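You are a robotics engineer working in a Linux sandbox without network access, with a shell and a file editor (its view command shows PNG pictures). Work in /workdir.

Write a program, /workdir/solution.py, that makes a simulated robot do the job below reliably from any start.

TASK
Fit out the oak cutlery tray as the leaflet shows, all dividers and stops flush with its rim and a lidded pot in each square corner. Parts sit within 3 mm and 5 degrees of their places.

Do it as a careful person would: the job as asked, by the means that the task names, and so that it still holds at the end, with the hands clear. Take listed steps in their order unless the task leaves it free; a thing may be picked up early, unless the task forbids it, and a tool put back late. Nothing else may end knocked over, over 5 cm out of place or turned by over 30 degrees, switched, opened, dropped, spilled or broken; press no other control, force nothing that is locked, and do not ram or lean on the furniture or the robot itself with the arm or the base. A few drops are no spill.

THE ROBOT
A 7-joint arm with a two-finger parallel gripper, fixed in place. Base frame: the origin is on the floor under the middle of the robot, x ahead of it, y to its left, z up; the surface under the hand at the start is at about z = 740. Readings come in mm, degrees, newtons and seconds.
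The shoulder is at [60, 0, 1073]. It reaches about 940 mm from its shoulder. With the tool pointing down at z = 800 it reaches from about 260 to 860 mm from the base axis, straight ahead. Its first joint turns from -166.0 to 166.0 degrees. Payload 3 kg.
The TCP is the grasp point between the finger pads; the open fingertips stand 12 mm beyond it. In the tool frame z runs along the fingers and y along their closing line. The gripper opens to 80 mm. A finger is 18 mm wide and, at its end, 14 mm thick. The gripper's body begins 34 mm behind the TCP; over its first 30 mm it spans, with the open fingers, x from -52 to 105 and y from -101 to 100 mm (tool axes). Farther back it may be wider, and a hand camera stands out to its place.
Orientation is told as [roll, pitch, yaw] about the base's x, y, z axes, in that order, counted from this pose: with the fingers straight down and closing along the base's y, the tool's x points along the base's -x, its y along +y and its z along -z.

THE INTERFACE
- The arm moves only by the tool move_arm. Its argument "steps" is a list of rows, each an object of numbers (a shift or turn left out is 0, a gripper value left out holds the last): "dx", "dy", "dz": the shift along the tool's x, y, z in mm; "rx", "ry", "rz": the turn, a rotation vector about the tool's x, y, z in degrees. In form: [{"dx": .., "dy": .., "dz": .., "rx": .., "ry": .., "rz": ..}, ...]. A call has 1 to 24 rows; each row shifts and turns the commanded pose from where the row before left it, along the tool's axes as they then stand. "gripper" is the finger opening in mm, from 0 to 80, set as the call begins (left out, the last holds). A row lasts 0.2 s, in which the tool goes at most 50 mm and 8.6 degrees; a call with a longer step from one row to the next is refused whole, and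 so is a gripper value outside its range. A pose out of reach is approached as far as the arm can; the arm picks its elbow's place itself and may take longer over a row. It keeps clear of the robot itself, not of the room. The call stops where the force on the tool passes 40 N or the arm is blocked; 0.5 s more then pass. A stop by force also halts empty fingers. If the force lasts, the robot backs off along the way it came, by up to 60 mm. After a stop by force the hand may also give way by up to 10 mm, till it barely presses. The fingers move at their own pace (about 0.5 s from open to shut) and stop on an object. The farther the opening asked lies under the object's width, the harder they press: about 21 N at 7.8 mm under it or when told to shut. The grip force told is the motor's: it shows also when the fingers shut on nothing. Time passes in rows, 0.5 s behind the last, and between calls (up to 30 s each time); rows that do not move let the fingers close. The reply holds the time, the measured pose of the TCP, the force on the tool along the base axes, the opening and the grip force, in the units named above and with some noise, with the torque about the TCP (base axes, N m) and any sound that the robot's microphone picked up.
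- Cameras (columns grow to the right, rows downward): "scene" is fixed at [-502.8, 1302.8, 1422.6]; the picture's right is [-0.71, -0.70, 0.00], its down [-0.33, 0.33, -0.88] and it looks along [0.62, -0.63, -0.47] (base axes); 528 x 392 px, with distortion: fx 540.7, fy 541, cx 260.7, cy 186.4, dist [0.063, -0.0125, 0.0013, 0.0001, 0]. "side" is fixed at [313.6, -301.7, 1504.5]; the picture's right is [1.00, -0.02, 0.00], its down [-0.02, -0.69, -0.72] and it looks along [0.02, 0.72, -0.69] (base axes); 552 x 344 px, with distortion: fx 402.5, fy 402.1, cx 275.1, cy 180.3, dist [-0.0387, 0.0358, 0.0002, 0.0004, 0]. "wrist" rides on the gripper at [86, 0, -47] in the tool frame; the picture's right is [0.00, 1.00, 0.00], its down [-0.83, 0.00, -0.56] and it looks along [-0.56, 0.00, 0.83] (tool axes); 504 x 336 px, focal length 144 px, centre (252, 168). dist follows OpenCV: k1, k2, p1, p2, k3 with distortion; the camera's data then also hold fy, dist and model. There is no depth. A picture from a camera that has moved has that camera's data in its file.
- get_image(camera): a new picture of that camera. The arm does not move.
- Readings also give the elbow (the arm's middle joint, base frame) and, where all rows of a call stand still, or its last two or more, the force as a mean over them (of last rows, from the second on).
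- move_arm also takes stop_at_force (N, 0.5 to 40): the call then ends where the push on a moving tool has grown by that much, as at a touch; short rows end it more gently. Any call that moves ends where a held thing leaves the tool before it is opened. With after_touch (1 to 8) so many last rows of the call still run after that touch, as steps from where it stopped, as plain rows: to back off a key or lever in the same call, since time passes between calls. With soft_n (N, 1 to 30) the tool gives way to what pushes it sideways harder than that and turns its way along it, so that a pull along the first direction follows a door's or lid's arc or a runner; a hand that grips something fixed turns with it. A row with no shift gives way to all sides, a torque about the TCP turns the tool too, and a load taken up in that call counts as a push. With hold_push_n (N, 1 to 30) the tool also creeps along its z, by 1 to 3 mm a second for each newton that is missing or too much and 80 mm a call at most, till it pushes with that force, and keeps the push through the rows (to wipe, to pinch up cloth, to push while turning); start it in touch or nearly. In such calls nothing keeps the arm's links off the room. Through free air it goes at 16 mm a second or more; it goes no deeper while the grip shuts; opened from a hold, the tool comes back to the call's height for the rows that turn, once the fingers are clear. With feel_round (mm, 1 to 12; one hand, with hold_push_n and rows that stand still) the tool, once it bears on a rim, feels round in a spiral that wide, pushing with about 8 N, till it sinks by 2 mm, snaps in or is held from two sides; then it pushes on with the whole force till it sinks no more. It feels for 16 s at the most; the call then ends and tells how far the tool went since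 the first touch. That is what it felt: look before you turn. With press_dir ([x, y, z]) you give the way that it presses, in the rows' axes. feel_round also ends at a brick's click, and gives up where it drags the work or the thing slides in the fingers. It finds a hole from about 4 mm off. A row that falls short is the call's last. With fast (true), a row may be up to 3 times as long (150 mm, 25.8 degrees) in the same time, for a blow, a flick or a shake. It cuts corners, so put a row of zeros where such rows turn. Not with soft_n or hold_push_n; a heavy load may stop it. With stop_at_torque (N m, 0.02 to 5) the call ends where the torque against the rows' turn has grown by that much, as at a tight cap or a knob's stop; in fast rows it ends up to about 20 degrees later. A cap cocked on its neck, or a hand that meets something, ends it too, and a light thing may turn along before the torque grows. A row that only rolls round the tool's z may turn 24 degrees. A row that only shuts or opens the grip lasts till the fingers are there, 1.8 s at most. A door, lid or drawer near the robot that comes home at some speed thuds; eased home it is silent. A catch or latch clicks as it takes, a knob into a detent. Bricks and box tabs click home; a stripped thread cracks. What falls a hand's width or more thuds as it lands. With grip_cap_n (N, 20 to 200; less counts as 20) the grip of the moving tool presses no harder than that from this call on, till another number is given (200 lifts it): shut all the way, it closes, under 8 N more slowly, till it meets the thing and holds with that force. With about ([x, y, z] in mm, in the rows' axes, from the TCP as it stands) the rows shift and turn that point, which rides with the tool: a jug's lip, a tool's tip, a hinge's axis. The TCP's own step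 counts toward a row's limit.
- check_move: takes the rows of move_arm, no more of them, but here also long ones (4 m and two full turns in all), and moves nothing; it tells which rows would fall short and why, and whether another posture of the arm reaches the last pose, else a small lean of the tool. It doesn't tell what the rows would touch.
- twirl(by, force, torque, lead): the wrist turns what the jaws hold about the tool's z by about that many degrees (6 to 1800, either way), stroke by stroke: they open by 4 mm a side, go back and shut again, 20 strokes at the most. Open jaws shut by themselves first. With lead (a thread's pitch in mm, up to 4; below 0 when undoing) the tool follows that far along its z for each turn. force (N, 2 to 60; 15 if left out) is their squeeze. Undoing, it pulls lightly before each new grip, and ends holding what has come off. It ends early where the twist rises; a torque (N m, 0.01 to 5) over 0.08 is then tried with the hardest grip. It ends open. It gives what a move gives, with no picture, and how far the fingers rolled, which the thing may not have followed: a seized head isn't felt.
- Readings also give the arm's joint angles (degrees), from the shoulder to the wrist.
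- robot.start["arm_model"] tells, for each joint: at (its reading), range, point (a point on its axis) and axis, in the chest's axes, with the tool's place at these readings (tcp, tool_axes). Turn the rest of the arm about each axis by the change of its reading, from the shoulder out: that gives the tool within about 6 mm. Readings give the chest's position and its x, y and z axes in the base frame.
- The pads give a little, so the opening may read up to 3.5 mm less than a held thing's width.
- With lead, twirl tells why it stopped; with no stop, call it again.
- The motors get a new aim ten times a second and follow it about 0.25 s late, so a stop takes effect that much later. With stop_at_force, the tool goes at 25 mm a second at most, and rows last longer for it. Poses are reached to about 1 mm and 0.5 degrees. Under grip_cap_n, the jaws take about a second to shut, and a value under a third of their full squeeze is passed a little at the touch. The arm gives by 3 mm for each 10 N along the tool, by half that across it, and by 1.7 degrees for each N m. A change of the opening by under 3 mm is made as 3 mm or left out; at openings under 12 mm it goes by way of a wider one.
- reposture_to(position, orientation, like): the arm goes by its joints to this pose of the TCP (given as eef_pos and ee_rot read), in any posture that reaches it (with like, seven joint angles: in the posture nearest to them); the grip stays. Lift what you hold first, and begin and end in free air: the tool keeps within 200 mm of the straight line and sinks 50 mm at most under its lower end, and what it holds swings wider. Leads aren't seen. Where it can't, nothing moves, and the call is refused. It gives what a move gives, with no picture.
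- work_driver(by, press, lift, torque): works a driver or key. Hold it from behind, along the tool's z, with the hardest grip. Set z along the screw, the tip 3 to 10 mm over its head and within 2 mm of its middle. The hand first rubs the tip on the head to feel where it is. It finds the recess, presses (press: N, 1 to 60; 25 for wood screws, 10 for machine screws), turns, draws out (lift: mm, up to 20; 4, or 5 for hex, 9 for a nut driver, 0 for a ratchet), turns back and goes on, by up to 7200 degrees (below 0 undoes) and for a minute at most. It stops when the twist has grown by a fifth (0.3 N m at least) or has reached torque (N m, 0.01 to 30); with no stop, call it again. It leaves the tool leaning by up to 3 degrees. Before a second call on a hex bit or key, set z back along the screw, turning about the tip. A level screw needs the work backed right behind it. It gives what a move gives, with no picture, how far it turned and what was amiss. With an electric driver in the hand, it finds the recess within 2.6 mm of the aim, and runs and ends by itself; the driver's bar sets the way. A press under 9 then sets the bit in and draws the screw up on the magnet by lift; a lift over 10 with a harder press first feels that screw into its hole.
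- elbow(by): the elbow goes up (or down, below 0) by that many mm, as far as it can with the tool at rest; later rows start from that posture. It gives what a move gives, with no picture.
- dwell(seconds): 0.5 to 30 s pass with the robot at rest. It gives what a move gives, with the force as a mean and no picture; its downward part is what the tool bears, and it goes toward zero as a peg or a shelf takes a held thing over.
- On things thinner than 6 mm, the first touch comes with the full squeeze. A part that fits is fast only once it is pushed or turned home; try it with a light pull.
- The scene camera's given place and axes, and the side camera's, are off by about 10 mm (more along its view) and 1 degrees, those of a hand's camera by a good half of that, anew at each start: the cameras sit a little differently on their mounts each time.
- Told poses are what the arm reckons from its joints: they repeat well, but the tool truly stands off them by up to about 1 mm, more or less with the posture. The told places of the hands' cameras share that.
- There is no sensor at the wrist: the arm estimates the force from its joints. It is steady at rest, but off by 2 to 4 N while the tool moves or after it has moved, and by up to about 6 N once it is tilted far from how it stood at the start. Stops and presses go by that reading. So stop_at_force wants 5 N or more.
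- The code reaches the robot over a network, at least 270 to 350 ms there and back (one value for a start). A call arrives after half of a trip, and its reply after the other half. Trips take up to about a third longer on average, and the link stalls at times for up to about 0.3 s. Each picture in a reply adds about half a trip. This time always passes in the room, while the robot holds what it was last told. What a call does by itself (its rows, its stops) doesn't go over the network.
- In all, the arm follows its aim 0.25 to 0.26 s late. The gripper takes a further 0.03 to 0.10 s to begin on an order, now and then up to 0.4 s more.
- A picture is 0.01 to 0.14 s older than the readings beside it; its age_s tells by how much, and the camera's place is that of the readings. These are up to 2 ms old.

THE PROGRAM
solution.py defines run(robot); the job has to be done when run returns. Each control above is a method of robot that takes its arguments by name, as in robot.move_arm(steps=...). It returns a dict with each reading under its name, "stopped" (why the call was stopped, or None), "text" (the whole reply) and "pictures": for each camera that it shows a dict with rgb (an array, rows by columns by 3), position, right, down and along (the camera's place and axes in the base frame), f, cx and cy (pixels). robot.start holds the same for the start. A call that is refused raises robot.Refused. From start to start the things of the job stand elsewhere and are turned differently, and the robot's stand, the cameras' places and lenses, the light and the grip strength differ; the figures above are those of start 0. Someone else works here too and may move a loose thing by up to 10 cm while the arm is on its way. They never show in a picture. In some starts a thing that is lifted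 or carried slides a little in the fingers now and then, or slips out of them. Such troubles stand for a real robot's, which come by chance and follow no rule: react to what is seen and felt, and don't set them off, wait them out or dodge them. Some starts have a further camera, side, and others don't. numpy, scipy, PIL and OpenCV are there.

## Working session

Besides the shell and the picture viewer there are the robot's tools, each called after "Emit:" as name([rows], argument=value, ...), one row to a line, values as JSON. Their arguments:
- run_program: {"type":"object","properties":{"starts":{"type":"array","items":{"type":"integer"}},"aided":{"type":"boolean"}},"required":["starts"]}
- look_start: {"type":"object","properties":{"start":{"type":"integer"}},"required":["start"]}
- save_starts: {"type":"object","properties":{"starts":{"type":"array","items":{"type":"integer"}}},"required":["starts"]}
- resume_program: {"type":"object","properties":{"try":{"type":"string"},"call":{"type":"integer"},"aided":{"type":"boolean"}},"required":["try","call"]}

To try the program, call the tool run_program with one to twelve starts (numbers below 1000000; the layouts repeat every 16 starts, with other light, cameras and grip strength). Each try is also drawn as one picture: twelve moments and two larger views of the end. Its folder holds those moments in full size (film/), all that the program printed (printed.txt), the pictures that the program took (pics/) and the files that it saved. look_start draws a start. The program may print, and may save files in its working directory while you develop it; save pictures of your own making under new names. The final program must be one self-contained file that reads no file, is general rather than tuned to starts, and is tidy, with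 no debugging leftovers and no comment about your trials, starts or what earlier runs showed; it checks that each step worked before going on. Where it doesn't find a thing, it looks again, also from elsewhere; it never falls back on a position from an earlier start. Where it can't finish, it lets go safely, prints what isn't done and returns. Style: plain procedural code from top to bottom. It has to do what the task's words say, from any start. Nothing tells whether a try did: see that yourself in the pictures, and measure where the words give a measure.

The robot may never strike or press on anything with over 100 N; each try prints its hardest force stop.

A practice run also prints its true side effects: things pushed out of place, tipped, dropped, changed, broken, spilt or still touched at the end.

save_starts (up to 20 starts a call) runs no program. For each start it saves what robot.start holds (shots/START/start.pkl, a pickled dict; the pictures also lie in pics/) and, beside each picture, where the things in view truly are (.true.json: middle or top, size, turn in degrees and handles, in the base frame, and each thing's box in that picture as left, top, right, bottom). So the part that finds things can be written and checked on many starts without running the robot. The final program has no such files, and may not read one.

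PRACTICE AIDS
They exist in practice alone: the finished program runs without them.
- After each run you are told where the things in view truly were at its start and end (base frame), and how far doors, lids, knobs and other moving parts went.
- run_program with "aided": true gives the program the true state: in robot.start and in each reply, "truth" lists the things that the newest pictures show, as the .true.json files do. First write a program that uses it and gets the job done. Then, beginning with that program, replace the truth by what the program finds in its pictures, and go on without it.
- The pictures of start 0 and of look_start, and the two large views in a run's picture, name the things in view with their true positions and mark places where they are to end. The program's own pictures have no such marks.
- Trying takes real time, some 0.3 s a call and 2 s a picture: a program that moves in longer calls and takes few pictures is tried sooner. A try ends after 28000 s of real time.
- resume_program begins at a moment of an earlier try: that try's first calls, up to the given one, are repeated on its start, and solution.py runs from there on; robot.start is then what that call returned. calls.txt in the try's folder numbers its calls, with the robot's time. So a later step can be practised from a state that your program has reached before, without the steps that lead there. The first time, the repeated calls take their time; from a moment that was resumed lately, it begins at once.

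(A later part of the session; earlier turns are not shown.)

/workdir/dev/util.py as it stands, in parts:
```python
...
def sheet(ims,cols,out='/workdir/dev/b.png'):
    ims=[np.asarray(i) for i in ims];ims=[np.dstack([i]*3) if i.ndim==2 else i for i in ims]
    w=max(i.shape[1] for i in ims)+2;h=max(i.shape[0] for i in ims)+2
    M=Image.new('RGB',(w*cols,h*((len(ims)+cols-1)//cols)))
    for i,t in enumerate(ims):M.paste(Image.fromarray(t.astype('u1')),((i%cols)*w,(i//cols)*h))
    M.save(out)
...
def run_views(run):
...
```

```bash
cd /workdir/dev; cat a_geometry.py b_edges.py
```

```text
"""Fits out the cutlery tray: dividers, lane stops, pots and lids, in the leaflet's order.

Every part is a model of boxes whose edges are matched to the hand camera's pictures.
Lengths are in mm, angles in degrees, poses are 4 x 4 matrices.
"""
import itertools

import cv2
import numpy as np
from numpy.linalg import inv, norm
from scipy.optimize import least_squares
from scipy.spatial.transform import Rotation

# ---------------------------------------------------------------- geometry

FINGERS_DOWN = np.diag([-1.0, 1.0, -1.0, 1.0])


def shift(x=0.0, y=0.0, z=0.0):
    pose = np.eye(4)
    pose[:3, 3] = x, y, z
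    return pose


def turn(x=0.0, y=0.0, z=0.0):
    pose = np.eye(4)
    pose[:3, :3] = Rotation.from_rotvec([x, y, z], degrees=True).as_matrix()
    return pose


def as_pose(step):
    return shift(*step[:3]) @ turn(*step[3:])


def as_step(pose):
    return np.r_[pose[:3, 3], Rotation.from_matrix(pose[:3, :3]).as_rotvec(degrees=True)]


def carry(pose, points):
    return np.asarray(points, float) @ pose[:3, :3].T + pose[:3, 3]


def heading(pose):
    return np.degrees(np.arctan2(pose[1, 0], pose[0, 0]))


def lean(pose):
    return np.degrees(np.arccos(min(1.0, abs(pose[2, 2]))))


def wrap(angle, period=360.0):
    return (angle + period / 2) % period - period / 2


def lattice(*axes):
    return np.stack(np.meshgrid(*axes, indexing="ij"), -1).reshape(-1, len(axes))


def span(half, step):
    count = int(half / step + 1e-6)
    return np.arange(-count, count + 1) * step


# ---------------------------------------------------------------- the kit
# A part's origin is the middle of its underside; a plank's x runs along it.
# The tray's x runs along its long side, and its square corners lie toward +y.

TABLE = 740.0
RIM, FLOOR, PLANK, SLOT = 50.0, 6.0, 44.0, 4.4
LANES = (-98.4, -32.8, 32.8, 98.4)
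CROSS_Y, STOP_Y = 68.4, -35.0
POT, LID_PLUG, LID_PLATE, LID_TOP = 56.0, 5.0, 10.0, 26.0
RACK_LIFT = 4.0
HALF_LENGTH = {"cross": 164.5, "plain": 134.5, "left": 134.5, "right": 134.5, "stop": 32.3}


def box(x0, x1, y0, y1, z0, z1):
    return [[min(x0, x1), min(y0, y1), z0], [max(x0, x1), max(y0, y1), z1]]


def between_slots(half, slots):
    ends = [-half] + [s + side * SLOT for s in sorted(slots) for side in (-1, 1)] + [half]
    return list(zip(ends[::2], ends[1::2]))


def tray_boxes():
    boxes = [box(-165, 165, -135, 135, 0, FLOOR)]
    for s in (-1, 1):
        boxes += [box(-171, 171, 135 * s, 141 * s, 0, RIM), box(165 * s, 171 * s, -135, 135, 0, RIM)]
        boxes += [box(a, b, 130 * s, 135 * s, FLOOR, RIM) for a, b in between_slots(165, LANES)]
        boxes += [box(160 * s, 165 * s, a, b, FLOOR, RIM) for a, b in between_slots(130, (STOP_Y, CROSS_Y))]
    return boxes


def cross_boxes():
    half = HALF_LENGTH["cross"]
    return [box(-half, half, -4, 4, 0, 22)] + [box(a, b, -4, 4, 22, PLANK) for a, b in between_slots(half, LANES)]


def long_boxes(groove_side):
    half, boxes = HALF_LENGTH["plain"], []
    for a, b in between_slots(half, (STOP_Y, CROSS_Y) if groove_side else (CROSS_Y,)):
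        boxes.append(box(a, b, -4, 4, 0, PLANK))
    boxes.append(box(CROSS_Y - SLOT, CROSS_Y + SLOT, -4, 4, 22, PLANK))
    if groove_side:
        boxes.append(box(STOP_Y - SLOT, STOP_Y + SLOT, -4 * groove_side, groove_side, 0, PLANK))
    return boxes


def pot_boxes():
    walls = [box(-28, 28, 23 * s, 28 * s, 0, POT) for s in (-1, 1)]
    walls += [box(23 * s, 28 * s, -23, 23, 0, POT) for s in (-1, 1)]
    return walls + [box(-23, 23, -23, 23, 0, 5)]


def within(boxes, points):
    points = points[:, None]
    return ((points > boxes[:, 0]) & (points < boxes[:, 1])).all(2).any(1)


def make_shape(boxes, bevel, plain_boxes=()):
    """Samples the convex edges of a union of boxes. plain_boxes only hide things."""
    boxes, axes, rows = np.array(boxes, float), np.eye(3), []
    for corners, k, i, j in itertools.product(boxes, range(3), (0, 1), (0, 1)):
        a, b = (k + 1) % 3, (k + 2) % 3
        out_a, out_b = axes[a] * (2 * i - 1), axes[b] * (2 * j - 1)
        along = np.arange(corners[0, k] + 0.5, corners[1, k])
        points = along[:, None] * axes[k] + corners[i, a] * axes[a] + corners[j, b] * axes[b]
        convex = np.ones(len(points), bool)
        for p, q in ((1, 1), (1, -1), (-1, 1)):
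            convex &= ~within(boxes, points + 0.1 * (p * out_a + q * out_b))
        for run in np.split(np.arange(len(points)), np.flatnonzero(np.diff(convex)) + 1):
            if convex[run[0]]:
                to_end = np.minimum(run - run[0], run[-1] - run) + 0.5
                rest = np.tile(np.r_[axes[k], out_a, out_b, len(rows)], (len(run), 1))
                rows.append(np.c_[points[run], to_end, rest])
    table = np.concatenate(rows)
    return {"boxes": np.array([*boxes, *plain_boxes], float), "bevel": bevel, "point": table[:, :3],
            "to_end": table[:, 3], "along": table[:, 4:7], "face_a": table[:, 7:10],
            "face_b": table[:, 10:13], "edge": table[:, 13].astype(int)}


SHAPES = {
    "tray": make_shape(tray_boxes(), 1.0),
    "cross": make_shape(cross_boxes(), 1.2),
    "plain": make_shape(long_boxes(0), 1.2),
    "left": make_shape(long_boxes(1), 1.2),
    "right": make_shape(long_boxes(-1), 1.2),
    "stop": make_shape([box(-HALF_LENGTH["stop"], HALF_LENGTH["stop"], -4, 4, 0, PLANK)], 1.2),
    "pot": make_shape(pot_boxes(), 1.0),
    "lid": make_shape([box(-28, 28, -28, 28, LID_PLUG, LID_PLATE)], 1.0,
                      [box(-6.5, 6.5, -6.5, 6.5, LID_PLATE, LID_TOP), box(-22, 22, -22, 22, 0, LID_PLUG)]),
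}


def hand_boxes(opening):
    """The fingers and the gripper's body, in the tool frame."""
    boxes, w = [box(-52, 26, -101, 101, -64, -33)], opening / 2
    for s in (-1, 1):
        boxes += [box(-10, 10, s * w, s * (w + 15), -10, 13), box(-11, 11, s * (w + 4), s * (w + 21), -20, -8),
                  box(-12, 12, s * (w + 7), s * (w + 29), -34, -18)]
    return np.array(boxes, float)


def new_thing(kind, pose, on="table"):
    """The pose is in the frame of what the thing is on: "table" (the base frame), "tray" or "hand"."""
    return {"kind": kind, "pose": pose, "on": on}

# ---------------------------------------------------------------- matching edges to pictures

state = {"mount": np.eye(4), "table colour": np.zeros(2), "things": []}


def make_view(picture, tool=None, opening=None):
    told = np.eye(4)
    u, _, v = np.linalg.svd(np.stack([picture["right"], picture["down"], picture["along"]], 1))
    told[:3, :3], told[:3, 3] = u @ v, picture["position"]
    return {"rgb": cv2.GaussianBlur(picture["rgb"].astype(np.float32), (0, 0), 0.5), "told": told,
            "tool": tool, "opening": opening, "dist": picture.get("dist"),
            "focal": np.array([picture["f"], picture.get("fy", picture["f"])]),
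            "centre": np.array([picture["cx"], picture["cy"]]) - 0.5}


def camera(view):
    return view["told"] if view["tool"] is None else view["told"] @ state["mount"]


def placed(thing, tool=None):
    """The thing's pose in the base frame."""
    if thing["on"] == "table":
        return thing["pose"]
    return (tool if thing["on"] == "hand" else state["tray"]["pose"]) @ thing["pose"]


def pixels(view, points, margin=3):
    """Projects points given in the camera's frame; also tells which fall in the picture."""
    xy = points[:, :2] / np.maximum(points[:, 2:], 1.0)
    if view["dist"] is not None:
        k1, k2, p1, p2, k3 = view["dist"]
        r2 = np.minimum((xy ** 2).sum(1, keepdims=True), 1.0)
        xy = xy * (1 + r2 * (k1 + r2 * (k2 + r2 * k3)) + 2 * xy @ [[p2], [p1]]) + r2 * [p2, p1]
    uv = xy * view["focal"] + view["centre"]
    size = np.array(view["rgb"].shape[1::-1])
    return uv, (points[:, 2] > 5) & ((uv > margin) & (uv < size - 1 - margin)).all(1)


def sample(image, uv, method=cv2.INTER_LINEAR):
    flat = np.clip(uv.reshape(-1, 2), -1e4, 1e4).astype(np.float32)
    padded = np.resize(flat, (len(flat) // 1024 + 1, 1024, 2))
    values = cv2.remap(image, padded, None, method, borderMode=cv2.BORDER_REPLICATE)
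    return values.reshape(-1, *image.shape[2:])[:len(flat)].reshape(*uv.shape[:-1], *image.shape[2:])


def blocked(pose, boxes, eye, points, margin):
    """Whether the boxes, grown by margin, stand between the eye and the points."""
    start = carry(inv(pose), eye)
    ray = carry(inv(pose), points) - start
    ray = 1 / np.where(np.abs(ray) < 1e-9, 1e-9, ray)[:, None]
    a, b = (boxes[:, 0] - margin - start) * ray, (boxes[:, 1] + margin - start) * ray
    enter, leave = np.minimum(a, b).max(2), np.maximum(a, b).min(2)
    return ((enter < leave) & (enter < 1) & (leave > 0)).any(1)


def hidden(view, points, others, hand_margin=2.0):
    """Whether the hand or one of the other things hides these points of the base frame."""
    eye, result = camera(view)[:3, 3], np.zeros(len(points), bool)
    if view["tool"] is not None:
        result |= blocked(view["tool"], hand_boxes(view["opening"]), eye, points, hand_margin)
    for other in others:
        margin = 0.8 if other["on"] == "hand" else -0.3
        result |= blocked(placed(other, view["tool"]), SHAPES[other["kind"]]["boxes"], eye, points, margin)
    return result


def outline(thing, view):
    """The thing's visible edge points: pixel, normal, and how they move with thing and camera."""
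    shape, pose = SHAPES[thing["kind"]], placed(thing, view["tool"])
    to_camera = inv(camera(view)) @ pose
    point, face_a, face_b, bevel = shape["point"], shape["face_a"], shape["face_b"], shape["bevel"]
    uv, inside = pixels(view, carry(to_camera, point))
    tangent = pixels(view, carry(to_camera, point + shape["along"]))[0] - uv
    length = np.maximum(norm(tangent, axis=1), 1e-6)
    normal = (tangent / length[:, None]) @ [[0, 1], [-1, 0]]
    see_a, see_b = (((inv(to_camera)[:3, 3] - point) * face).sum(1) for face in (face_a, face_b))
    keep = inside & ((see_a > 0) | (see_b > 0)) & (shape["to_end"] * length > 2.5)
    keep = np.flatnonzero(keep & (np.diff(np.floor(np.cumsum(length * keep) / 4), prepend=-1) > 0))
    world, others = carry(pose, point[keep]), [t for t in state["things"] if t is not thing]
    keep = keep[~blocked(pose, shape["boxes"], camera(view)[:3, 3], world, -0.05)
                & ~hidden(view, world, others, 0.0 if thing["on"] == "hand" else 2.0)]

    # A bevel that looks wide gives two lines; a narrow one gives one, in its middle or on the contour.
    across = pixels(view, carry(to_camera, point + bevel * (face_a - face_b)))[0] - uv
    width = np.abs((across * normal).sum(1)) * (see_a + see_b > 0)
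    double, single = keep[width[keep] > 2.6], keep[width[keep] <= 2.6]
    crease = (see_a[single] > 0) & (see_b[single] > 0)
    share = np.r_[np.where(crease, 0.5, np.abs(see_a[single]) > np.abs(see_b[single])), 0 * double, 0 * double + 1]
    spread = np.hypot(0.25, np.r_[np.where(crease, 0.4, 0.2) * width[single], 0 * double, 0 * double])
    keep = np.r_[single, double, double]
    point = point[keep] - bevel * (share[:, None] * face_a[keep] + (1 - share[:, None]) * face_b[keep])

    q, normal, edge = carry(to_camera, point), normal[keep], shape["edge"][keep]
    slope = np.c_[normal, -(normal * q[:, :2]).sum(1) / q[:, 2]] * view["focal"][0] / q[:, 2:]
    local = slope @ to_camera[:3, :3]
    return {"uv": pixels(view, q)[0], "normal": normal, "point": point, "spread": spread,
            "sigma": spread * np.sqrt(np.maximum(np.bincount(edge)[edge] / 6, 1)),
            "by_thing": np.c_[local, np.radians(np.cross(point, local))],
            "by_camera": -np.c_[slope, np.radians(np.cross(q, slope))]}


def contrast(view, line, reach):
    """The strength of the colour step across each edge point, at offsets half a pixel apart."""
    across = span(reach + 0.5, 0.5)[None, :, None, None] * line["normal"][:, None, None]
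    along = span(2, 1)[None, None, :, None] * (line["normal"] @ [[0, 1], [-1, 0]])[:, None, None]
    colours = sample(view["rgb"], line["uv"][:, None, None] + across + along, cv2.INTER_CUBIC).mean(2)
    return norm(colours[:, 2:] - colours[:, :-2], axis=2)


def nearest_edges(view, line, reach):
    """For each edge point the offset to the likeliest edge of the picture, and that edge's strength."""
    strength, offsets = contrast(view, line, reach + 0.5), span(reach, 0.5)
    before, middle, after = strength[:, :-2], strength[:, 1:-1], strength[:, 2:]
    peaks = np.where((middle >= before) & (middle > after), middle, 0)
    best = np.arange(len(peaks)), (peaks * np.exp(-(offsets / reach) ** 2)).argmax(1)
    bend = np.minimum(before[best] - 2 * middle[best] + after[best], -1e-6)
    return offsets[best[1]] + np.clip(0.25 * (before[best] - after[best]) / bend, -0.5, 0.5), peaks[best]


def search(thing, views, steps):
    """Tries small steps of the thing; gives the one whose edges stand out most."""
    score = np.zeros(len(steps))
    for view in views:
        line = outline(thing, view)
        if len(line["uv"]):
            offsets = line["by_thing"].astype(np.float32) @ steps.T.astype(np.float32)
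            reach = np.ceil(min(np.abs(offsets).max(), 60)) + 1
            strength = contrast(view, line, reach)
            strength = cv2.blur(strength / (strength + 12), (3, 1))
            index = np.clip(np.rint(2 * (offsets + reach)).astype(int), 0, strength.shape[1] - 1)
            score += np.take_along_axis(strength, index, 1).sum(0)
    return steps[score.argmax()]


def equations(thing, view, reach):
    """Weighted linear equations that pull the thing's edges onto those of the picture."""
    line = outline(thing, view)
    if not len(line["uv"]):
        return np.zeros((0, 6)), np.zeros((0, 6)), np.zeros(0), np.zeros(0)
    offset, strength = nearest_edges(view, line, reach)
    trust = strength ** 2 / (strength ** 2 + 8 ** 2) / (1 + (offset / np.hypot(line["spread"], reach / 4)) ** 2)
    weight = np.sqrt(trust) / line["sigma"]
    support = strength / (strength + 8) * np.exp(-(offset / (0.5 + line["spread"])) ** 2)
    return line["by_thing"] * weight[:, None], line["by_camera"] * weight[:, None], offset * weight, support


def refine(thing, views, sigma, reaches=(3, 2.5, 2, 2, 2)):
    """Moves the thing onto its edges, by about sigma at most; gives how well the pictures bear them out (0 to 1)."""
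    prior, moved, support = np.diag(1 / np.array(sigma, float)), np.zeros(6), []
    for reach in reaches:
        by_thing, _, offset, support = map(np.concatenate, zip(*[equations(thing, v, reach) for v in views]))
        step = np.linalg.lstsq(np.r_[by_thing, prior], np.r_[offset, -prior @ moved], rcond=None)[0]
        thing["pose"], moved = thing["pose"] @ as_pose(step), moved + step
    return support.sum() / max(len(support), 15)
```

```bash
cd /workdir/dev; cat c_find.py d_arm.py
```

```text
# ---------------------------------------------------------------- finding things


def colours(view, points, hand_margin=6.0, others=()):
    """Warmth and brightness (both logarithmic) at these points, and which of them are in sight."""
    uv, seen = pixels(view, carry(inv(camera(view)), points))
    seen[seen] = ~hidden(view, points[seen], others, hand_margin)
    logs = np.log(sample(view["rgb"], uv) + 4)
    return logs[:, 0] - logs[:, 2] - state["table colour"][0], logs[:, 1] - state["table colour"][1], seen


def plan_points(frame, half_x, half_y, cell):
    xs, ys = span(half_x, cell), span(half_y, cell)
    return carry(frame, lattice(xs, ys, [0.0])), (len(xs), len(ys))


def rectangles(value, cell, size, ring, angles):
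    """For each cell of a plan, how well a rectangle around it stands out from its border, and at what angle."""
    offsets = span(norm(size) / 2 + 1.5 * ring, cell)
    grid, best = lattice(offsets, offsets), np.full(value.shape, -np.inf, np.float32)
    best_angle = np.zeros(value.shape)
    for angle in angles:
        beyond = (np.abs(grid @ turn(z=angle)[:2, :2]) - np.array(size) / 2).max(1)
        inner = np.clip(0.5 - beyond / cell, 0, 1)
        border = np.clip(0.5 - (beyond - ring) / cell, 0, 1) - inner
        kernel = (inner / inner.sum() - border / border.sum()).reshape(len(offsets), -1)
        score = cv2.filter2D(value.astype(np.float32), -1, kernel.astype(np.float32), borderType=cv2.BORDER_CONSTANT)
        best_angle[score > best] = angle
        best = np.maximum(best, score)
    return best.ravel(), best_angle.ravel()


def peaks(score, points, count, apart):
    score, found = score.copy(), []
    for _ in range(count):
        found.append(score.argmax())
        score[norm(points - points[found[-1]], axis=1) < apart] = -np.inf
    return found


def guess_trays(views, count):
    """The likeliest poses of the tray, as the most oak-coloured rectangles within the arm's reach."""
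    points, size = plan_points(shift(z=TABLE + RIM + 5), 1000, 1000, 8)
    value, sights = np.ones(len(points)), np.zeros(len(points))
    for view in views:
        warmth, _, seen = colours(view, points, 12.0)
        neutral = np.percentile(np.log((view["rgb"][..., 0] + 4) / (view["rgb"][..., 2] + 4)), 30)
        value[seen] = np.clip((warmth[seen] - neutral - 0.3) / 0.15, -1, value[seen])
        sights += seen
    value = (value * np.minimum(sights / min(len(views), 2), 1)).reshape(size)
    score, angle = rectangles(value, 8, (342, 282), 24, np.arange(0, 180, 3))
    score[np.abs(norm(points[:, :2], axis=1) - 580) > 280] = -np.inf
    return [shift(*points[i, :2], TABLE) @ turn(z=angle[i]) for i in peaks(score, points, count, 45)]


def steps_of(x=(0,), y=(0,), z=(0,), roll=(0,), pitch=(0,), yaw=(0,)):
    return lattice(x, y, z, roll, pitch, yaw).astype(float)


def fit_tray(tray, views, wide):
    """Fits the tray's edges from a guess that is up to about `wide` off."""
    for half in (wide, wide / 2):
        xy = span(half, half / 8)
        steps = steps_of(xy, xy, span(half * 0.7, half / 8), yaw=span(half / 8, half / 32))
        tray["pose"] = tray["pose"] @ as_pose(search(tray, views, steps))
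        support = refine(tray, views, (10, 10, 10, 2, 2, 2), (4, 3, 3, 2, 2))
    return support


def calibrate(tray, views):
    """Fits the hand camera's mount together with the tray, which is seen from several sides."""
    own = [new_thing("tray", tray["pose"]) for _ in views]
    for thing, view in zip(own, views):
        fit_tray(thing, [view], 28)
    sights = [inv(camera(view)) @ thing["pose"] for thing, view in zip(own, views)]
    level = shift(*tray["pose"][:2, 3], TABLE) @ turn(z=heading(tray["pose"]))

    def misfit(p):
        to_tray = inv(level @ shift(p[0], p[1]) @ turn(z=p[2]))
        gaps = [as_step(to_tray @ view["told"] @ as_pose(p[3:]) @ sight) for view, sight in zip(views, sights)]
        return (np.array(gaps + [p[3:] / 20]) * [1, 1, 1, 3, 3, 3]).ravel()

    p = least_squares(misfit, least_squares(misfit, np.zeros(9), loss="soft_l1").x, loss="cauchy").x
    tray["pose"], state["mount"] = level @ shift(p[0], p[1]) @ turn(z=p[2]), as_pose(p[3:])
    for reach in (3, 2, 2, 2):
        by_thing, by_camera, offset, support = map(np.concatenate, zip(*[equations(tray, v, reach) for v in views]))
        step = np.linalg.lstsq(np.c_[by_thing[:, [0, 1, 5]], by_camera], offset, rcond=None)[0]
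        tray["pose"] = tray["pose"] @ shift(step[0], step[1]) @ turn(z=step[2])
        state["mount"] = state["mount"] @ as_pose(step[3:])
    return support.mean(), (norm(misfit(p).reshape(-1, 6), axis=1) < 5)[:-1].mean()


def orient_tray(tray, views):
    """Turns the tray's frame so that the housings in its short walls are where the pictures show them."""
    def housings(pose):
        thing, found = new_thing("tray", pose), []
        for view in views:
            x, y, z = np.abs(outline(thing, view)["point"].T)
            found += list(equations(thing, view, 2)[3][(x > 150) & (x < 166) & (y < 100) & (z > 8) & (z < 48)])
        return np.mean(found)

    tray["pose"] = max((tray["pose"], tray["pose"] @ turn(z=180)), key=housings)


def learn_table_colour(tray, views):
    points = plan_points(tray["pose"], 560, 170, 8)[0]
    points = points[~covers(tray, points, 10)]
    warmth, light, seen = map(np.concatenate, zip(*[colours(view, points, others=[tray]) for view in views]))
    counts, edges = np.histogram(warmth[seen], np.arange(-1, 1, 0.02))
    usual = edges[np.convolve(counts, np.ones(5), "same").argmax()] + 0.01
    state["table colour"] += usual, np.median(light[seen & (np.abs(warmth - usual) < 0.05)])


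def bounds(kind):
    boxes = SHAPES[kind]["boxes"]
    return np.array([boxes[:, 0].min(0), boxes[:, 1].max(0)])


def extent(kind):
    return bounds(kind)[1] - bounds(kind)[0]


def covers(thing, points, margin):
    """Which points lie over or under the thing."""
    corners = carry(placed(thing), lattice(*bounds(thing["kind"]).T))
    flat = turn(z=-heading(placed(thing)))
    corners, points = carry(flat, corners)[:, :2], carry(flat, points)[:, :2]
    return ((points > corners.min(0) - margin) & (points < corners.max(0) + margin)).all(1)


def oak(warmth, light):
    return warmth / 0.45 + np.minimum(light + 0.3, 0) / 1.2


def maple(warmth, light):
    return np.minimum(warmth / 0.3, 2 + light / 0.5)


def brass(warmth, light):
    return (warmth - 0.3) / 0.3


def walnut(warmth, light):
    return np.minimum(-light / 1.2, 2 + warmth / 0.2)


def not_table(warmth, light):
    return np.maximum(-warmth / 0.1, warmth / 0.3)


# For each kind: its colour, the height of the slice that is searched, and the angles to try.
LOOKS = {
    "cross": (oak, 36, np.arange(0, 180, 1.5)),
    "plain": (oak, 36, np.arange(0, 180, 1.5)),
    "pot": (walnut, 30, np.arange(0, 90, 6)),
    "stop": (walnut, 32, np.arange(0, 180, 5)),
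    "lid": (maple, 8, np.arange(0, 90, 6)),
}


def steep(view, points, angle):
    """Whether the camera looks down on the points within that angle of the vertical."""
    ray = camera(view)[:3, 3] - points
    return ray[..., 2] > norm(ray, axis=-1) * np.cos(np.radians(angle))


def occupancy(points, views, cue):
    """How far the points show a colour from everywhere (0 to 1). Sights that meet known things don't count."""
    values = [np.full(len(points), np.inf)]
    for view in views:
        eye, near = camera(view)[:3, 3], np.flatnonzero(steep(view, points, 58))
        warmth, light, seen = colours(view, points[near])
        on_table = eye + (points[near] - eye) * (eye[2] - TABLE) / (eye[2] - points[near, 2:])
        for thing in state["things"]:
            seen &= ~blocked(placed(thing, view["tool"]), bounds(thing["kind"])[None], eye, on_table, 2.0)
        values.append(values[0].copy())
        values[-1][near[seen]] = np.clip(cue(warmth, light), 0, 1)[seen]
    lowest, second = np.sort(values, 0)[:2]
    return np.where(second < np.inf, 0.7 * lowest + 0.3 * second, np.where(lowest < np.inf, 0.6 * lowest, 0))


def near_views(thing, views, count=4):
    """The views that show the thing best."""
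    views = [view for view in views if steep(view, placed(thing)[:3, 3], 65)]
    sizes = [len(outline(thing, view)["uv"]) for view in views]
    return [views[i] for i in np.argsort(sizes)[::-1][:count] if sizes[i] > 8]


def fit_resting(thing, views, wide):
    """Fits a thing that stands level, from a guess that is up to about `wide` off."""
    views, half = near_views(thing, views), extent(thing["kind"])[0] / 2
    if not views:
        return 0.0
    xy, yaw = span(wide, wide / 8), np.degrees(min(wide / half, 0.25)) * span(0.8, 0.8 / 6)
    thing["pose"] = thing["pose"] @ as_pose(search(thing, views, steps_of(xy, xy, yaw=yaw)))
    if half > 100:
        thing["pose"] = thing["pose"] @ as_pose(search(thing, views, steps_of(span(4 * wide, 0.7))))
    return refine(thing, views, (3, 3, 0.3, 0.1, 0.1, 3), (2.5, 2, 2, 2))


def judge(kind, pose, views):
    """Fits a thing near a guess, and scores its edges and its colour."""
    if kind in HALF_LENGTH:
        guesses, wide = [new_thing(kind, pose @ shift(z=RACK_LIFT))], 5
    else:
        guesses, wide = [new_thing(kind, pose @ turn(z=angle)) for angle in (0, 22, -22, 45)], 12
    thing = max(guesses, key=lambda guess: fit_resting(guess, views, wide))
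    support = [fit_resting(thing, views, reach) for reach in (wide * 0.7, 3)][-1]
    cue, height, _ = LOOKS[kind]
    points = lattice(extent(kind)[0] / 2 * np.array([-0.95, -0.9, -0.85, 0.85, 0.9, 0.95]), [-1, 1], [height])
    colour = occupancy(carry(thing["pose"], points - [0, 0, thing["pose"][2, 3] - TABLE]), views, cue).reshape(2, -1).mean(1).min()
    if kind == "lid":
        colour = min(colour, occupancy(carry(thing["pose"], lattice([-2, 2], [-2, 2], [22])), views, brass).mean())
    thing["dbg"] = support, colour  #D
    thing["score"] = (support - 0.2) * min(1.0, colour / 0.5) ** 2
    return thing


def find_parts(kind, count, views, frame, half_x, half_y):
    """Looks for that many parts of a kind in a stretch of the table; lists those found among the things."""
    cue, height, angles = LOOKS[kind]
    points, size = plan_points(frame @ shift(z=height), half_x, half_y, 3)
    score, angle = rectangles(occupancy(points, views, cue).reshape(size), 3, extent(kind)[:2], 12, angles)
    for thing in state["things"]:
        score[covers(thing, points, 22)] = -np.inf
    guesses, found = [], []
    for _ in range(count + 5):
        best = score.argmax()
        pose = shift(*points[best, :2], TABLE) @ turn(z=heading(frame) + angle[best])
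        score[covers(new_thing(kind, pose), points, (extent(kind)[0] / 2, 25))] = -np.inf
        guesses.append(judge(kind, pose, views))
    guesses.sort(key=lambda thing: -thing["score"])
    log(kind, [(t["score"], *t["dbg"], *as_step(inv(state["tray"]["pose"]) @ t["pose"])[:2].round().astype(int)) for t in guesses[:count + 2]])  #D
    for thing in guesses:
        middle = carry(thing["pose"], lattice(span(0.4, 0.1) * extent(kind)[0], [0], [0]))
        if thing["score"] > 0.1 and len(found) < count and not any(covers(t, middle, 4).any() for t in state["things"]):
            state["things"].append(thing)
            found.append(thing)
    return found

# ---------------------------------------------------------------- moving the arm

SHOULDER = np.array([60.0, 0.0, 1073.0])
TRAVEL_HEIGHT = 170.0


def note(reply):
    """Keeps a reply's readings; tells whether the call ran to its end."""
    tool = shift(*reply["eef_pos"])
    tool[:3, :3] = Rotation.from_euler("xyz", reply["ee_rot"], degrees=True).as_matrix()
    state.update(tool=tool @ FINGERS_DOWN, opening=reply["gripper_width"], force=np.array(reply["ft_force"]))
    if reply["stopped"] or "aim" not in state:
        state["aim"] = state["tool"]
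        log("stopped:", reply["stopped"], reply["ft_force"], reply["eef_pos"])  #D
    state["reply"] = reply  #D
    return not reply["stopped"]


def move(robot, *poses, pace=45.0, **options):
    """Takes the tool through the poses in straight lines, `pace` mm to a row; False if it was stopped."""
    waypoints = [state["aim"]]
    for pose in poses:
        start = waypoints[-1]
        change = as_step(inv(start) @ pose)
        count = int(max(norm(change[:3]) / pace, norm(change[3:]) / 8)) + 1
        waypoints += [start @ as_pose(change * (i + 1) / count) for i in range(count)]
    for first in range(0, len(waypoints) - 1, 24):
        stretch = waypoints[first:first + 25]
        rows = [dict(zip(("dx", "dy", "dz", "rx", "ry", "rz"), as_step(inv(a) @ b).tolist()))
                for a, b in zip(stretch, stretch[1:])]
        state["aim"] = stretch[-1]
        if not note(robot.move_arm(steps=rows, **options)):
            return False
    return True


def set_fingers(robot, opening):
    note(robot.move_arm(steps=[{}, {}, {}], gripper=opening))


def rise(robot, height, **options):
    return move(robot, shift(z=height) @ state["aim"], **options)


def look(robot):
    """A picture of the hand camera, with the arm at rest."""
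    note(robot.dwell(seconds=0.5))
    view = make_view(robot.get_image(camera="wrist")["pictures"]["wrist"], opening=state["opening"])
    view["tool"] = view["told"] @ state["camera to tool"]
    view["n"] = robot.count() - 1  #D
    return view


def bearing(pose):
    return np.degrees(np.arctan2(pose[1, 3] - SHOULDER[1], pose[0, 3] - SHOULDER[0]))


def twist(tool):
    """The hand's turn about the vertical; 0 with its camera toward the robot. The wrist allows -105 to 195."""
    return wrap(heading(tool @ FINGERS_DOWN) - bearing(tool) - 45) + 45


def overreach(tool):
    """By how much the pose lies beyond the arm's easy reach."""
    wrist = tool[:3, 3] - 210 * tool[:3, 2] - SHOULDER
    return np.hypot(norm(wrist[:2]) - 88 * np.cos(np.radians(lean(tool))), wrist[2]) - 704


def feasible(tool):
    return overreach(tool) <= 0 and -105 <= twist(tool) <= 195


def within_reach(tool):
    """The pose, drawn toward the robot or pushed away from it as far as the arm needs."""
    outward = turn(z=bearing(tool))[:3, 0]
    too_near = max(0.0, 330 - norm(tool[:2, 3] - SHOULDER[:2]))
    return shift(*outward * (too_near - 1.1 * max(0.0, overreach(tool)))) @ tool


def travel(robot, target, **options):
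    """Goes to the pose above everything low, and along the tray's front to keep clear of the leaflet."""
    start = state["aim"]
    height = max(TABLE + TRAVEL_HEIGHT, start[2, 3], target[2, 3])
    ends = [within_reach(shift(z=height - pose[2, 3]) @ pose) for pose in (start, target)]
    corners = [pose[:3, 3] for pose in ends]
    if "tray" in state and norm(corners[1] - corners[0]) > 120:
        local = carry(inv(state["tray"]["pose"]), corners)
        corners = carry(state["tray"]["pose"], np.minimum(local, [np.inf, 50, np.inf]))
    tilts = [as_step(turn(z=-heading(pose @ FINGERS_DOWN)) @ pose @ FINGERS_DOWN)[3:] for pose in ends]
    path = []
    for share in np.linspace(0, 1, int(max(norm(corners[1] - corners[0]) / 130, abs(twist(ends[1]) - twist(ends[0])) / 23)) + 2):
        place, tilt, turned = ((1 - share) * a + share * b for a, b in (corners, tilts, map(twist, ends)))
        path.append(shift(*place) @ turn(z=bearing(shift(*place)) + turned) @ turn(*tilt) @ FINGERS_DOWN)
    return move(robot, ends[0], *path, ends[1], target, **options)


def look_from(robot, frame, x, y, height, yaw):
    """A picture with the camera over that place of the frame, looking down and toward `yaw`."""
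    travel(robot, within_reach(frame @ shift(x, y, height) @ turn(z=yaw) @ FINGERS_DOWN @ shift(-86, 0, 47)))
    return look(robot)


def settle(robot, target, points, tolerance):
    """Brings points that ride with the tool to where the target pose puts them, as seen from above.

    The arm stops a little differently each time, so it comes in anew until it stands well.
    """
    for attempt in range(25):
        move(robot, target, target, target)
        error = carry(inv(target) @ state["tool"], points) - points
        if (np.abs(error[:, :2]) <= np.array(tolerance) * (1 + attempt / 15)).all():
            break
        state["aim"] = state["aim"] @ as_pose(as_step(inv(target) @ state["tool"]) / (attempt + 2))
        move(robot, shift(z=2) @ target @ shift(2, 2) @ turn(z=1))
    log("settle", attempt, np.abs(error).max(0))  #D
```

```bash
cd /workdir/dev; cat e_survey.py f_task.py z_dev.py util.py build.py
```

```text
# ---------------------------------------------------------------- surveying the table


def spot_tray(robot, frame):
    """Looks at a place from above and gives the tray that fits best there, and the views."""
    frame = shift(*frame[:2, 3], TABLE) @ turn(z=bearing(frame))
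    views = [look_from(robot, frame, -130, y, 340, 0) for y in (-220, 220, 0)]
    trays = [new_thing("tray", pose) for pose in guess_trays(views, 2)]
    return max(trays, key=lambda tray: fit_tray(tray, views[-1:], 24)), views


def circle(robot, centre, height, radius):
    frame = shift(*centre[:2, 3], TABLE) @ turn(z=bearing(centre))
    return [look_from(robot, frame @ turn(z=yaw), -radius, 0, height, 0) for yaw in (-80, 0, 90, 175)]


def find_tray(robot):
    """Finds the tray, and with it the hand camera's true mount and the table's colour."""
    pictures = robot.start["pictures"]
    views = [make_view(p, state["tool"] if name == "wrist" else None, state["opening"]) for name, p in pictures.items()]
    places = guess_trays(views, 1) + [turn(z=angle) @ shift(580) for angle in (0, 45, -45, 90, -90)]
    for place in places:
        state["mount"] = np.eye(4)
        tray, views = spot_tray(robot, place)
        views += circle(robot, tray["pose"], 240, 125)
        support, agreeing = calibrate(tray, views)
        log("tray", support, agreeing, as_step(state["mount"]), as_step(tray["pose"]))  #D
        if support > 0.35 and agreeing > 0.7:
            orient_tray(tray, views)
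            state.update(tray=tray, things=[tray], views=views)
            learn_table_colour(tray, views)
            return True
    return False


def slot_contrast(plank, views, x, side, rows, facing):
    """How far a slot-wide strip of a plank differs from the wood before and after it.

    rows are (y, z) places on the face whose normal is `facing`; side mirrors them.
    """
    points = np.array([[x + dx, y * side, z] for dx in (-11, -8, -1.5, 1.5, 8, 11) for y, z in rows])
    others, total, weights = [t for t in state["things"] if t is not plank], 0.0, 1e-3
    for view in views:
        warmth, light, seen = (a.reshape(3, 2, -1) for a in colours(view, carry(plank["pose"], points), others=others))
        clear, ray = seen.all((0, 1)), carry(inv(plank["pose"]), camera(view)[:3, 3]) - points.mean(0)
        squarely = ray * [1, side, 1] @ facing / norm(ray)
        if clear.any() and squarely > 0.15:
            before, middle, after = np.stack([warmth, light], -1)[:, :, clear].mean((1, 2))
            weight = clear.sum() * squarely * (200 / norm(ray)) ** 4
            total, weights = total + weight * np.sqrt(max(0, (middle - before) @ (middle - after))), weights + weight
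    return total / weights


def tell_dividers(robot, planks, kinds, views):
    """Turns the long dividers' frames so that the notch is at +x, and tells them apart by their grooves."""
    def notch(plank, x):
        return max(slot_contrast(plank, views, x, side, [(4, 15), (4, 17), (4, 19)], (0, 1, 0)) for side in (1, -1))

    def groove(plank, side):
        return (slot_contrast(plank, views, STOP_Y, side, [(4, z) for z in range(20, 42, 5)], (0, 1, 0))
                + slot_contrast(plank, views, STOP_Y, side, [(2.2, 43.8), (3, 43.5)], (0, 0, 1)))

    for plank in planks:
        log("notch", notch(plank, CROSS_Y), notch(plank, -CROSS_Y))  #D
        plank["pose"] = plank["pose"] @ turn(z=180 * (notch(plank, -CROSS_Y) > notch(plank, CROSS_Y)))
    views = views + [look_from(robot, plank["pose"], STOP_Y - 25, 0, 150, 0) for plank in planks]
    marks = [{"plain": 0, "left": groove(p, 1) - groove(p, -1), "right": groove(p, -1) - groove(p, 1)} for p in planks]
    log("grooves", [(groove(p, 1), groove(p, -1)) for p in planks])  #D
    best = max(itertools.permutations(kinds, len(planks)), key=lambda order: sum(m[k] for m, k in zip(marks, order)))
    for plank, kind in zip(planks, best):
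        plank["kind"] = kind


def survey(robot, wanted):
    """Looks over the table on both sides of the tray and lists the wanted parts anew."""
    frame = state["tray"]["pose"]
    state["views"] = views = [look_from(robot, frame, x, y, 250, yaw) for x, y, yaw in (
        (560, -70, 180), (480, 120, 180), (300, 110, 180), (400, -40, 180), (470, -170, 90), (320, -170, 90),
        (170, -170, 90), (-160, -140, 90), (-300, -170, 90), (-450, -120, 90), (-300, 60, 180), (-140, 60, 180))]
    state["things"] = [t for t in state["things"] if t["on"] != "table" or t is state["tray"]]
    long_kinds = [kind for kind in wanted if kind in ("plain", "left", "right")]
    for kind in LOOKS:
        count = len(long_kinds) if kind == "plain" else wanted.count(kind)
        found = find_parts(kind, count, views, frame @ shift(0, 70), 620, 280) if count else []
        if kind == "plain" and found:
            tell_dividers(robot, found, long_kinds, views)
    log([(t["kind"], round(heading(inv(frame) @ placed(t)))) for t in state["things"]])  #D

# ---------------------------------------------------------------- picking up

GRIP_WIDTH = {"pot": POT, "lid": 13.0}
OPENING = {"pot": 80, "lid": 34}
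SYMMETRY = {"cross": (0, 180), "stop": (0, 180), "pot": (0, 90, 180, 270), "lid": (0, 90, 180, 270)}


def grips(kind):
    """The tool's poses, in the part's frame, from which it may be held."""
    if kind == "lid":
        return [turn(z=angle) @ shift(z=LID_TOP - 2) @ FINGERS_DOWN for angle in range(0, 360, 15)]
    if kind in SYMMETRY:
        return [turn(z=angle) @ shift(z=POT + 2 if kind == "pot" else PLANK - 12) @ FINGERS_DOWN for angle in SYMMETRY[kind]]
    # A long divider is held so that the camera sees its near end face.
    camera_x = (inv(state["camera to tool"]) @ state["mount"])[0, 3]
    return [shift(camera_x - 18 - HALF_LENGTH[kind], 0, PLANK - 12) @ FINGERS_DOWN]


def crowding(tool, part):
    """How much stands in or near the room that the open hand takes at this pose."""
    body = lattice(np.linspace(-67, 120, 9), np.linspace(-116, 116, 11), [-28])
    half = OPENING.get(part["kind"], 24) / 2
    fingers = lattice([-13, 13], [-half - 20, -half, half, half + 20], [14])
    points = carry(tool, np.r_[body, fingers])
    others = [t for t in state["things"] if t is not part]
    hits = sum(within(bounds(t["kind"])[None], carry(inv(placed(t)), points)).sum() for t in others)
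    return hits + occupancy(points[:len(body)], state["views"], not_table).sum() / 3


def choose_grip(part):
    def cost(grip):
        tool = part["pose"] @ grip
        return crowding(tool, part) + abs(twist(tool) - 20) / 100 + 1000 * (not feasible(shift(z=60) @ tool))

    log("grips", [round(cost(g)) for g in grips(part["kind"])])  #D
    return min(grips(part["kind"]), key=cost)


def pick(robot, part):
    """Takes the part where it stands, after a last look at it; tells whether it is in the hand."""
    kind, grip = part["kind"], choose_grip(part)
    travel(robot, shift(z=55) @ part["pose"] @ grip, gripper=OPENING.get(kind, 24))
    view, before = look(robot), part["pose"]
    support = fit_resting(part, [view], 4)
    log("pre-grasp", kind, view["n"], support, as_step(inv(before) @ part["pose"]))  #D
    if support < 0.3:
        return False
    tool = shift(*part["pose"][:3, 3]) @ turn(z=heading(part["pose"])) @ grip
    move(robot, shift(z=32) @ tool)
    if move(robot, tool, stop_at_force=10):
        set_fingers(robot, 0)
        log("gripped", state["opening"], state["force"], as_step(inv(tool) @ state["tool"]))  #D
        if abs(state["opening"] - GRIP_WIDTH.get(kind, 8.0) + 1) < 3:
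            part.update(on="hand", pose=inv(grip))
            return rise(robot, 70, pace=20)
        set_fingers(robot, OPENING.get(kind, 24))
    rise(robot, 70, pace=20)
    return False


# ---------------------------------------------------------------- fitting in


def fit_held(part, views):
    """Fits the part in the hand, where it can slide and pivot between the finger pads."""
    pads = inv(part["pose"])
    slides = [as_step(pads @ shift(x, y, z) @ turn(y=pitch) @ part["pose"])
              for x, y, z, pitch in lattice(span(3, 0.5), span(0.6, 0.3), span(3, 0.5), span(3, 0.5))]
    part["pose"] = part["pose"] @ as_pose(search(part, views, np.array(slides)))
    return refine(part, views, (2, 1, 2, 0.3, 1, 2 if part["kind"] == "lid" else 0.3), (2, 1.5, 1.5, 1.5))


def track_tray(views):
    tray = state["tray"]
    tray["pose"] = shift(*tray["pose"][:2, 3], TABLE) @ turn(z=heading(tray["pose"]))
    tray["pose"] = tray["pose"] @ as_pose(search(tray, views, steps_of(span(4, 0.5), span(4, 0.5), span(1, 0.5), yaw=span(1.5, 0.25))))
    return refine(tray, views, (3, 3, 1, 0.2, 0.2, 1), (2.5, 2, 2, 2))


def foot(part):
    """The corners of the part's underside, in its own frame."""
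    low, high = bounds(part["kind"])
    return lattice([low[0], high[0]], [low[1], high[1]], [0])


def insert(robot, part, seat):
    """Lowers the held part into its seat, a pose in the tray's frame."""
    kind = part["kind"]
    depth = LID_PLUG if kind == "lid" else RIM - FLOOR

    def tool_at(height):
        return state["tray"]["pose"] @ seat @ shift(z=height) @ inv(part["pose"])

    def awkward(angle):
        tool = state["tray"]["pose"] @ seat @ turn(z=angle) @ inv(part["pose"])
        return abs(twist(tool) - 30) + 1000 * (not feasible(tool))

    seat = seat @ turn(z=min(SYMMETRY.get(kind, (0,)), key=awkward))
    travel(robot, tool_at(depth + 25) @ shift(28))
    for attempt in range(4):
        views = [look(robot)]
        move(robot, tool_at(depth + 8))
        views.append(look(robot))
        before, tray_before = part["pose"], state["tray"]["pose"]
        held, tray = fit_held(part, views), track_tray(views)
        log("hover", kind, views[1]["n"], held, as_step(inv(before) @ part["pose"]), tray, as_step(inv(tray_before) @ state["tray"]["pose"]))  #D
        settle(robot, tool_at(depth + 4), carry(part["pose"], foot(part)), (0.3, 0.25))
        log("err", (carry(inv(tool_at(depth + 4)) @ state["tool"], carry(part["pose"], foot(part))) - carry(part["pose"], foot(part)))[[0, 2]].ravel())  #D
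        caught = False
        for down in (min(12, depth + 4), depth - 9):
            if down > 0 and not caught:
                free = rise(robot, -down, pace=3, stop_at_force=8)
                before, view = part["pose"], look(robot)
                held = fit_held(part, [view])
                slipped = np.abs(carry(part["pose"], foot(part)) - carry(before, foot(part))).max()
                log("down", view["n"], free, state["force"], held, as_step(inv(before) @ part["pose"]), slipped)  #D
                caught = not free or slipped > 3.5
        if not caught:
            break
        rise(robot, (tool_at(depth + 25) - state["aim"])[2, 3], pace=10)
        move(robot, tool_at(depth + 25) @ shift(28))
    else:
        return False
    set_fingers(robot, GRIP_WIDTH.get(kind, 8.0) + 10)
    part.update(on="tray", pose=seat)
    rise(robot, 70, pace=15)
    view = look(robot)
    tray = track_tray([view])
    support = refine(part, [view], (1, 1, 2, 0.3, 1, 0.5))
    log("seated", view["n"], tray, support, as_step(inv(seat) @ part["pose"]))  #D
    return True


JOBS = [("cross", shift(0, CROSS_Y, FLOOR))]
JOBS += [(kind, shift(LANES[lane], 0, FLOOR) @ turn(z=90)) for kind, lane in (("plain", 1), ("plain", 2), ("left", 0), ("right", 3))]
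JOBS += [("stop", shift(side * 132.2, STOP_Y, FLOOR)) for side in (-1, 1)]
JOBS += [("pot", shift(side * 131.2, 101.2, FLOOR)) for side in (-1, 1)]
JOBS += [("lid", shift(side * 131.2, 101.2, FLOOR + POT - LID_PLUG)) for side in (-1, 1)]


def work(robot):
    note(robot.start)
    state["camera to tool"] = inv(make_view(robot.start["pictures"]["wrist"])["told"]) @ state["tool"]
    find_tray(robot)
    survey(robot, [kind for kind, _ in JOBS])
    for kind, seat in JOBS:
        part = min((t for t in state["things"] if t["kind"] == kind and t["on"] == "table"), key=lambda t: norm(t["pose"][:2, 3]))
        if not (pick(robot, part) and insert(robot, part, seat)):
            return


def run(robot):
    robot = Recorder(robot)  #D
    try:
        work(robot)
    finally:
        robot.save()  #D


import pickle, os, sys
np.set_printoptions(suppress=True, linewidth=220, precision=2)
def fmt(a):
    if isinstance(a, (float, np.floating)): return f"{a:.2f}"
    if isinstance(a, (list, tuple)): return "[" + " ".join(fmt(x) for x in a) + "]"
    if isinstance(a, np.ndarray) and a.ndim == 1: return "[" + " ".join(f"{x:.2f}" for x in a) + "]"
    return str(a)
def log(*a):
    with open("dev.txt", "a") as f: f.write(f"{state.get('reply', {}).get('time', 0):.0f}s c{state.get('calls', 0)} " + " ".join(fmt(x) for x in a) + "\n")
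class Recorder:
    def __init__(self, robot):
        self.robot, self.start, self.Refused, self.calls, self.views = robot, robot.start, robot.Refused, [], 0
    def count(self): return self.views
    def __getattr__(self, name):
        def call(**kw):
            r = getattr(self.robot, name)(**kw)
            self.calls.append((name, kw, r)); state["calls"] = state.get("calls", 0) + 1
            self.views += name == "get_image"
            if "sound" in r and r["sound"]: log("SOUND", r["sound"])
            return r
        return call
    def save(self):
        pickle.dump((self.start, self.calls), open("calls.pkl", "wb"))
import sys,pickle,glob,json,numpy as np,cv2
from PIL import Image
np.set_printoptions(suppress=True,linewidth=200,precision=2)
for f in sorted(glob.glob('/workdir/dev/[a-h]_*.py')): exec(compile(open(f).read(),f,'exec'))
exec(open('/workdir/dev/z_dev.py').read())
def log(*a): print(*[fmt(x) for x in a])
def tool_of(r):
    T=np.eye(4);T[:3,:3]=Rotation.from_euler('xyz',r['ee_rot'],degrees=True).as_matrix();T[:3,3]=r['eef_pos'];return T@FINGERS_DOWN
def lview(l): return make_view(l['pic'],tool_of(l['r']),l['r']['gripper_width'])
def draw(view,things,k=3,gain=1.3,box=None):
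    im=cv2.resize(np.clip(view['rgb']*gain,0,255).astype('u1'),None,fx=k,fy=k,interpolation=cv2.INTER_CUBIC)
    for t in things:
        for u,v in outline(t,view)['uv']:
            cv2.circle(im,(int((u+.5)*k),int((v+.5)*k)),0 if k<3 else 1,(0,255,255),-1)
    return im if box is None else im[box[1]*k:box[3]*k,box[0]*k:box[2]*k]
def sheet(ims,cols,out='/workdir/dev/b.png'):
    ims=[np.asarray(i) for i in ims];ims=[np.dstack([i]*3) if i.ndim==2 else i for i in ims]
    w=max(i.shape[1] for i in ims)+2;h=max(i.shape[0] for i in ims)+2
    M=Image.new('RGB',(w*cols,h*((len(ims)+cols-1)//cols)))
    for i,t in enumerate(ims):M.paste(Image.fromarray(t.astype('u1')),((i%cols)*w,(i//cols)*h))
    M.save(out)
def old_survey(i):
    return pickle.load(open(f'/workdir/runs/008_start{i}/log.pkl' if i<8 else f'/workdir/runs/009_start{i+16}/log.pkl','rb'))
def load(i):
    L=old_survey(i); m,P=pickle.load(open('/workdir/dev/cal.pkl','rb'))[i]
    state['mount']=m; tray=new_thing('tray',P); state['things']=[tray]
    return L,tray,[lview(l) for l in L[1:]]
KN={'cross':'cross','plain':'divider','stop':'stop','pot':'walnut pot','lid':'lid','leaflet':'leaflet'}
def truths(L):
    out={}
    for l in L:
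        for t in (l.get('truth') or l['r'].get('truth') or []): out[(t['name'],tuple(t['centre']))]=t
    return list(out.values())
def err(t,TR):
    c=[x for x in TR if KN.get(t['kind'],'divider') in x['name']]
    if not c: return np.array([-1,-1.])
    x=min(c,key=lambda x:norm(np.array(x['centre'][:2])-t['pose'][:2,3]))
    return np.array([norm(np.array(x['centre'][:2])-t['pose'][:2,3]),wrap(heading(t['pose'])-x['yaw'],90)])
def run_views(run):
    start,calls=pickle.load(open(f'/workdir/runs/{run}/calls.pkl','rb'))
    note(start) if 'aim' in state else (state.update(aim=np.eye(4)),note(start))
    if 'wrist' in start['pictures']: state["camera to tool"]=inv(make_view(start['pictures']['wrist'])['told'])@state['tool']
    V=[];op=80
    for k,(name,kw,r) in enumerate(calls):
        if name=='get_image':
            p=r['pictures'].get('wrist')
            if p is None: V.append(make_view(list(r['pictures'].values())[0])); continue
            v=make_view(p,opening=op); v['tool']=v['told']@state["camera to tool"]; v['n']=len(V); v['call']=k+1; V.append(v)
        elif 'gripper_width' in r: op=r['gripper_width']
    return V
def prep(run,T):
    V=run_views(run); state.update(mount=np.eye(4),things=[]); state['table colour']=np.zeros(2)
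    tray=new_thing('tray',T); fit_tray(tray,V[2:3],24)
    calibrate(tray,V[:7]); state.update(tray=tray,things=[tray]); learn_table_colour(tray,V[:7])
    return V,tray
import glob,sys,re
src=''.join(open(f).read() for f in sorted(glob.glob('/workdir/dev/[a-h]_*.py')))
if 'final' in sys.argv: src=''.join(l for l in src.splitlines(True) if not l.rstrip().endswith('#D'))
else: src+=open('/workdir/dev/z_dev.py').read()
open('/workdir/solution.py','w').write(src)
print(len(src.splitlines()),'lines')
```

```bash
cd /workdir/dev; cat > t.py <<'E'
from util import *
V=run_views('011_start10')
sheet([cv2.resize(np.clip(V[i]['rgb']*1.3,0,255),None,fx=2,fy=2,interpolation=cv2.INTER_CUBIC).clip(0,255) for i in (65,66,67,68)],2)
E
python3 t.py; ls ../runs/011_start10/film; ls ../start0/pics
```

```text
00_0s.png
01_22s.png
02_50s.png
03_85s.png
04_118s.png
05_165s.png
06_205s.png
07_255s.png
08_316s.png
09_416s.png
10_522s.png
11_637s.png
000_scene.json
000_scene.png
000_side.json
000_side.png
000_wrist.json
000_wrist.png
```

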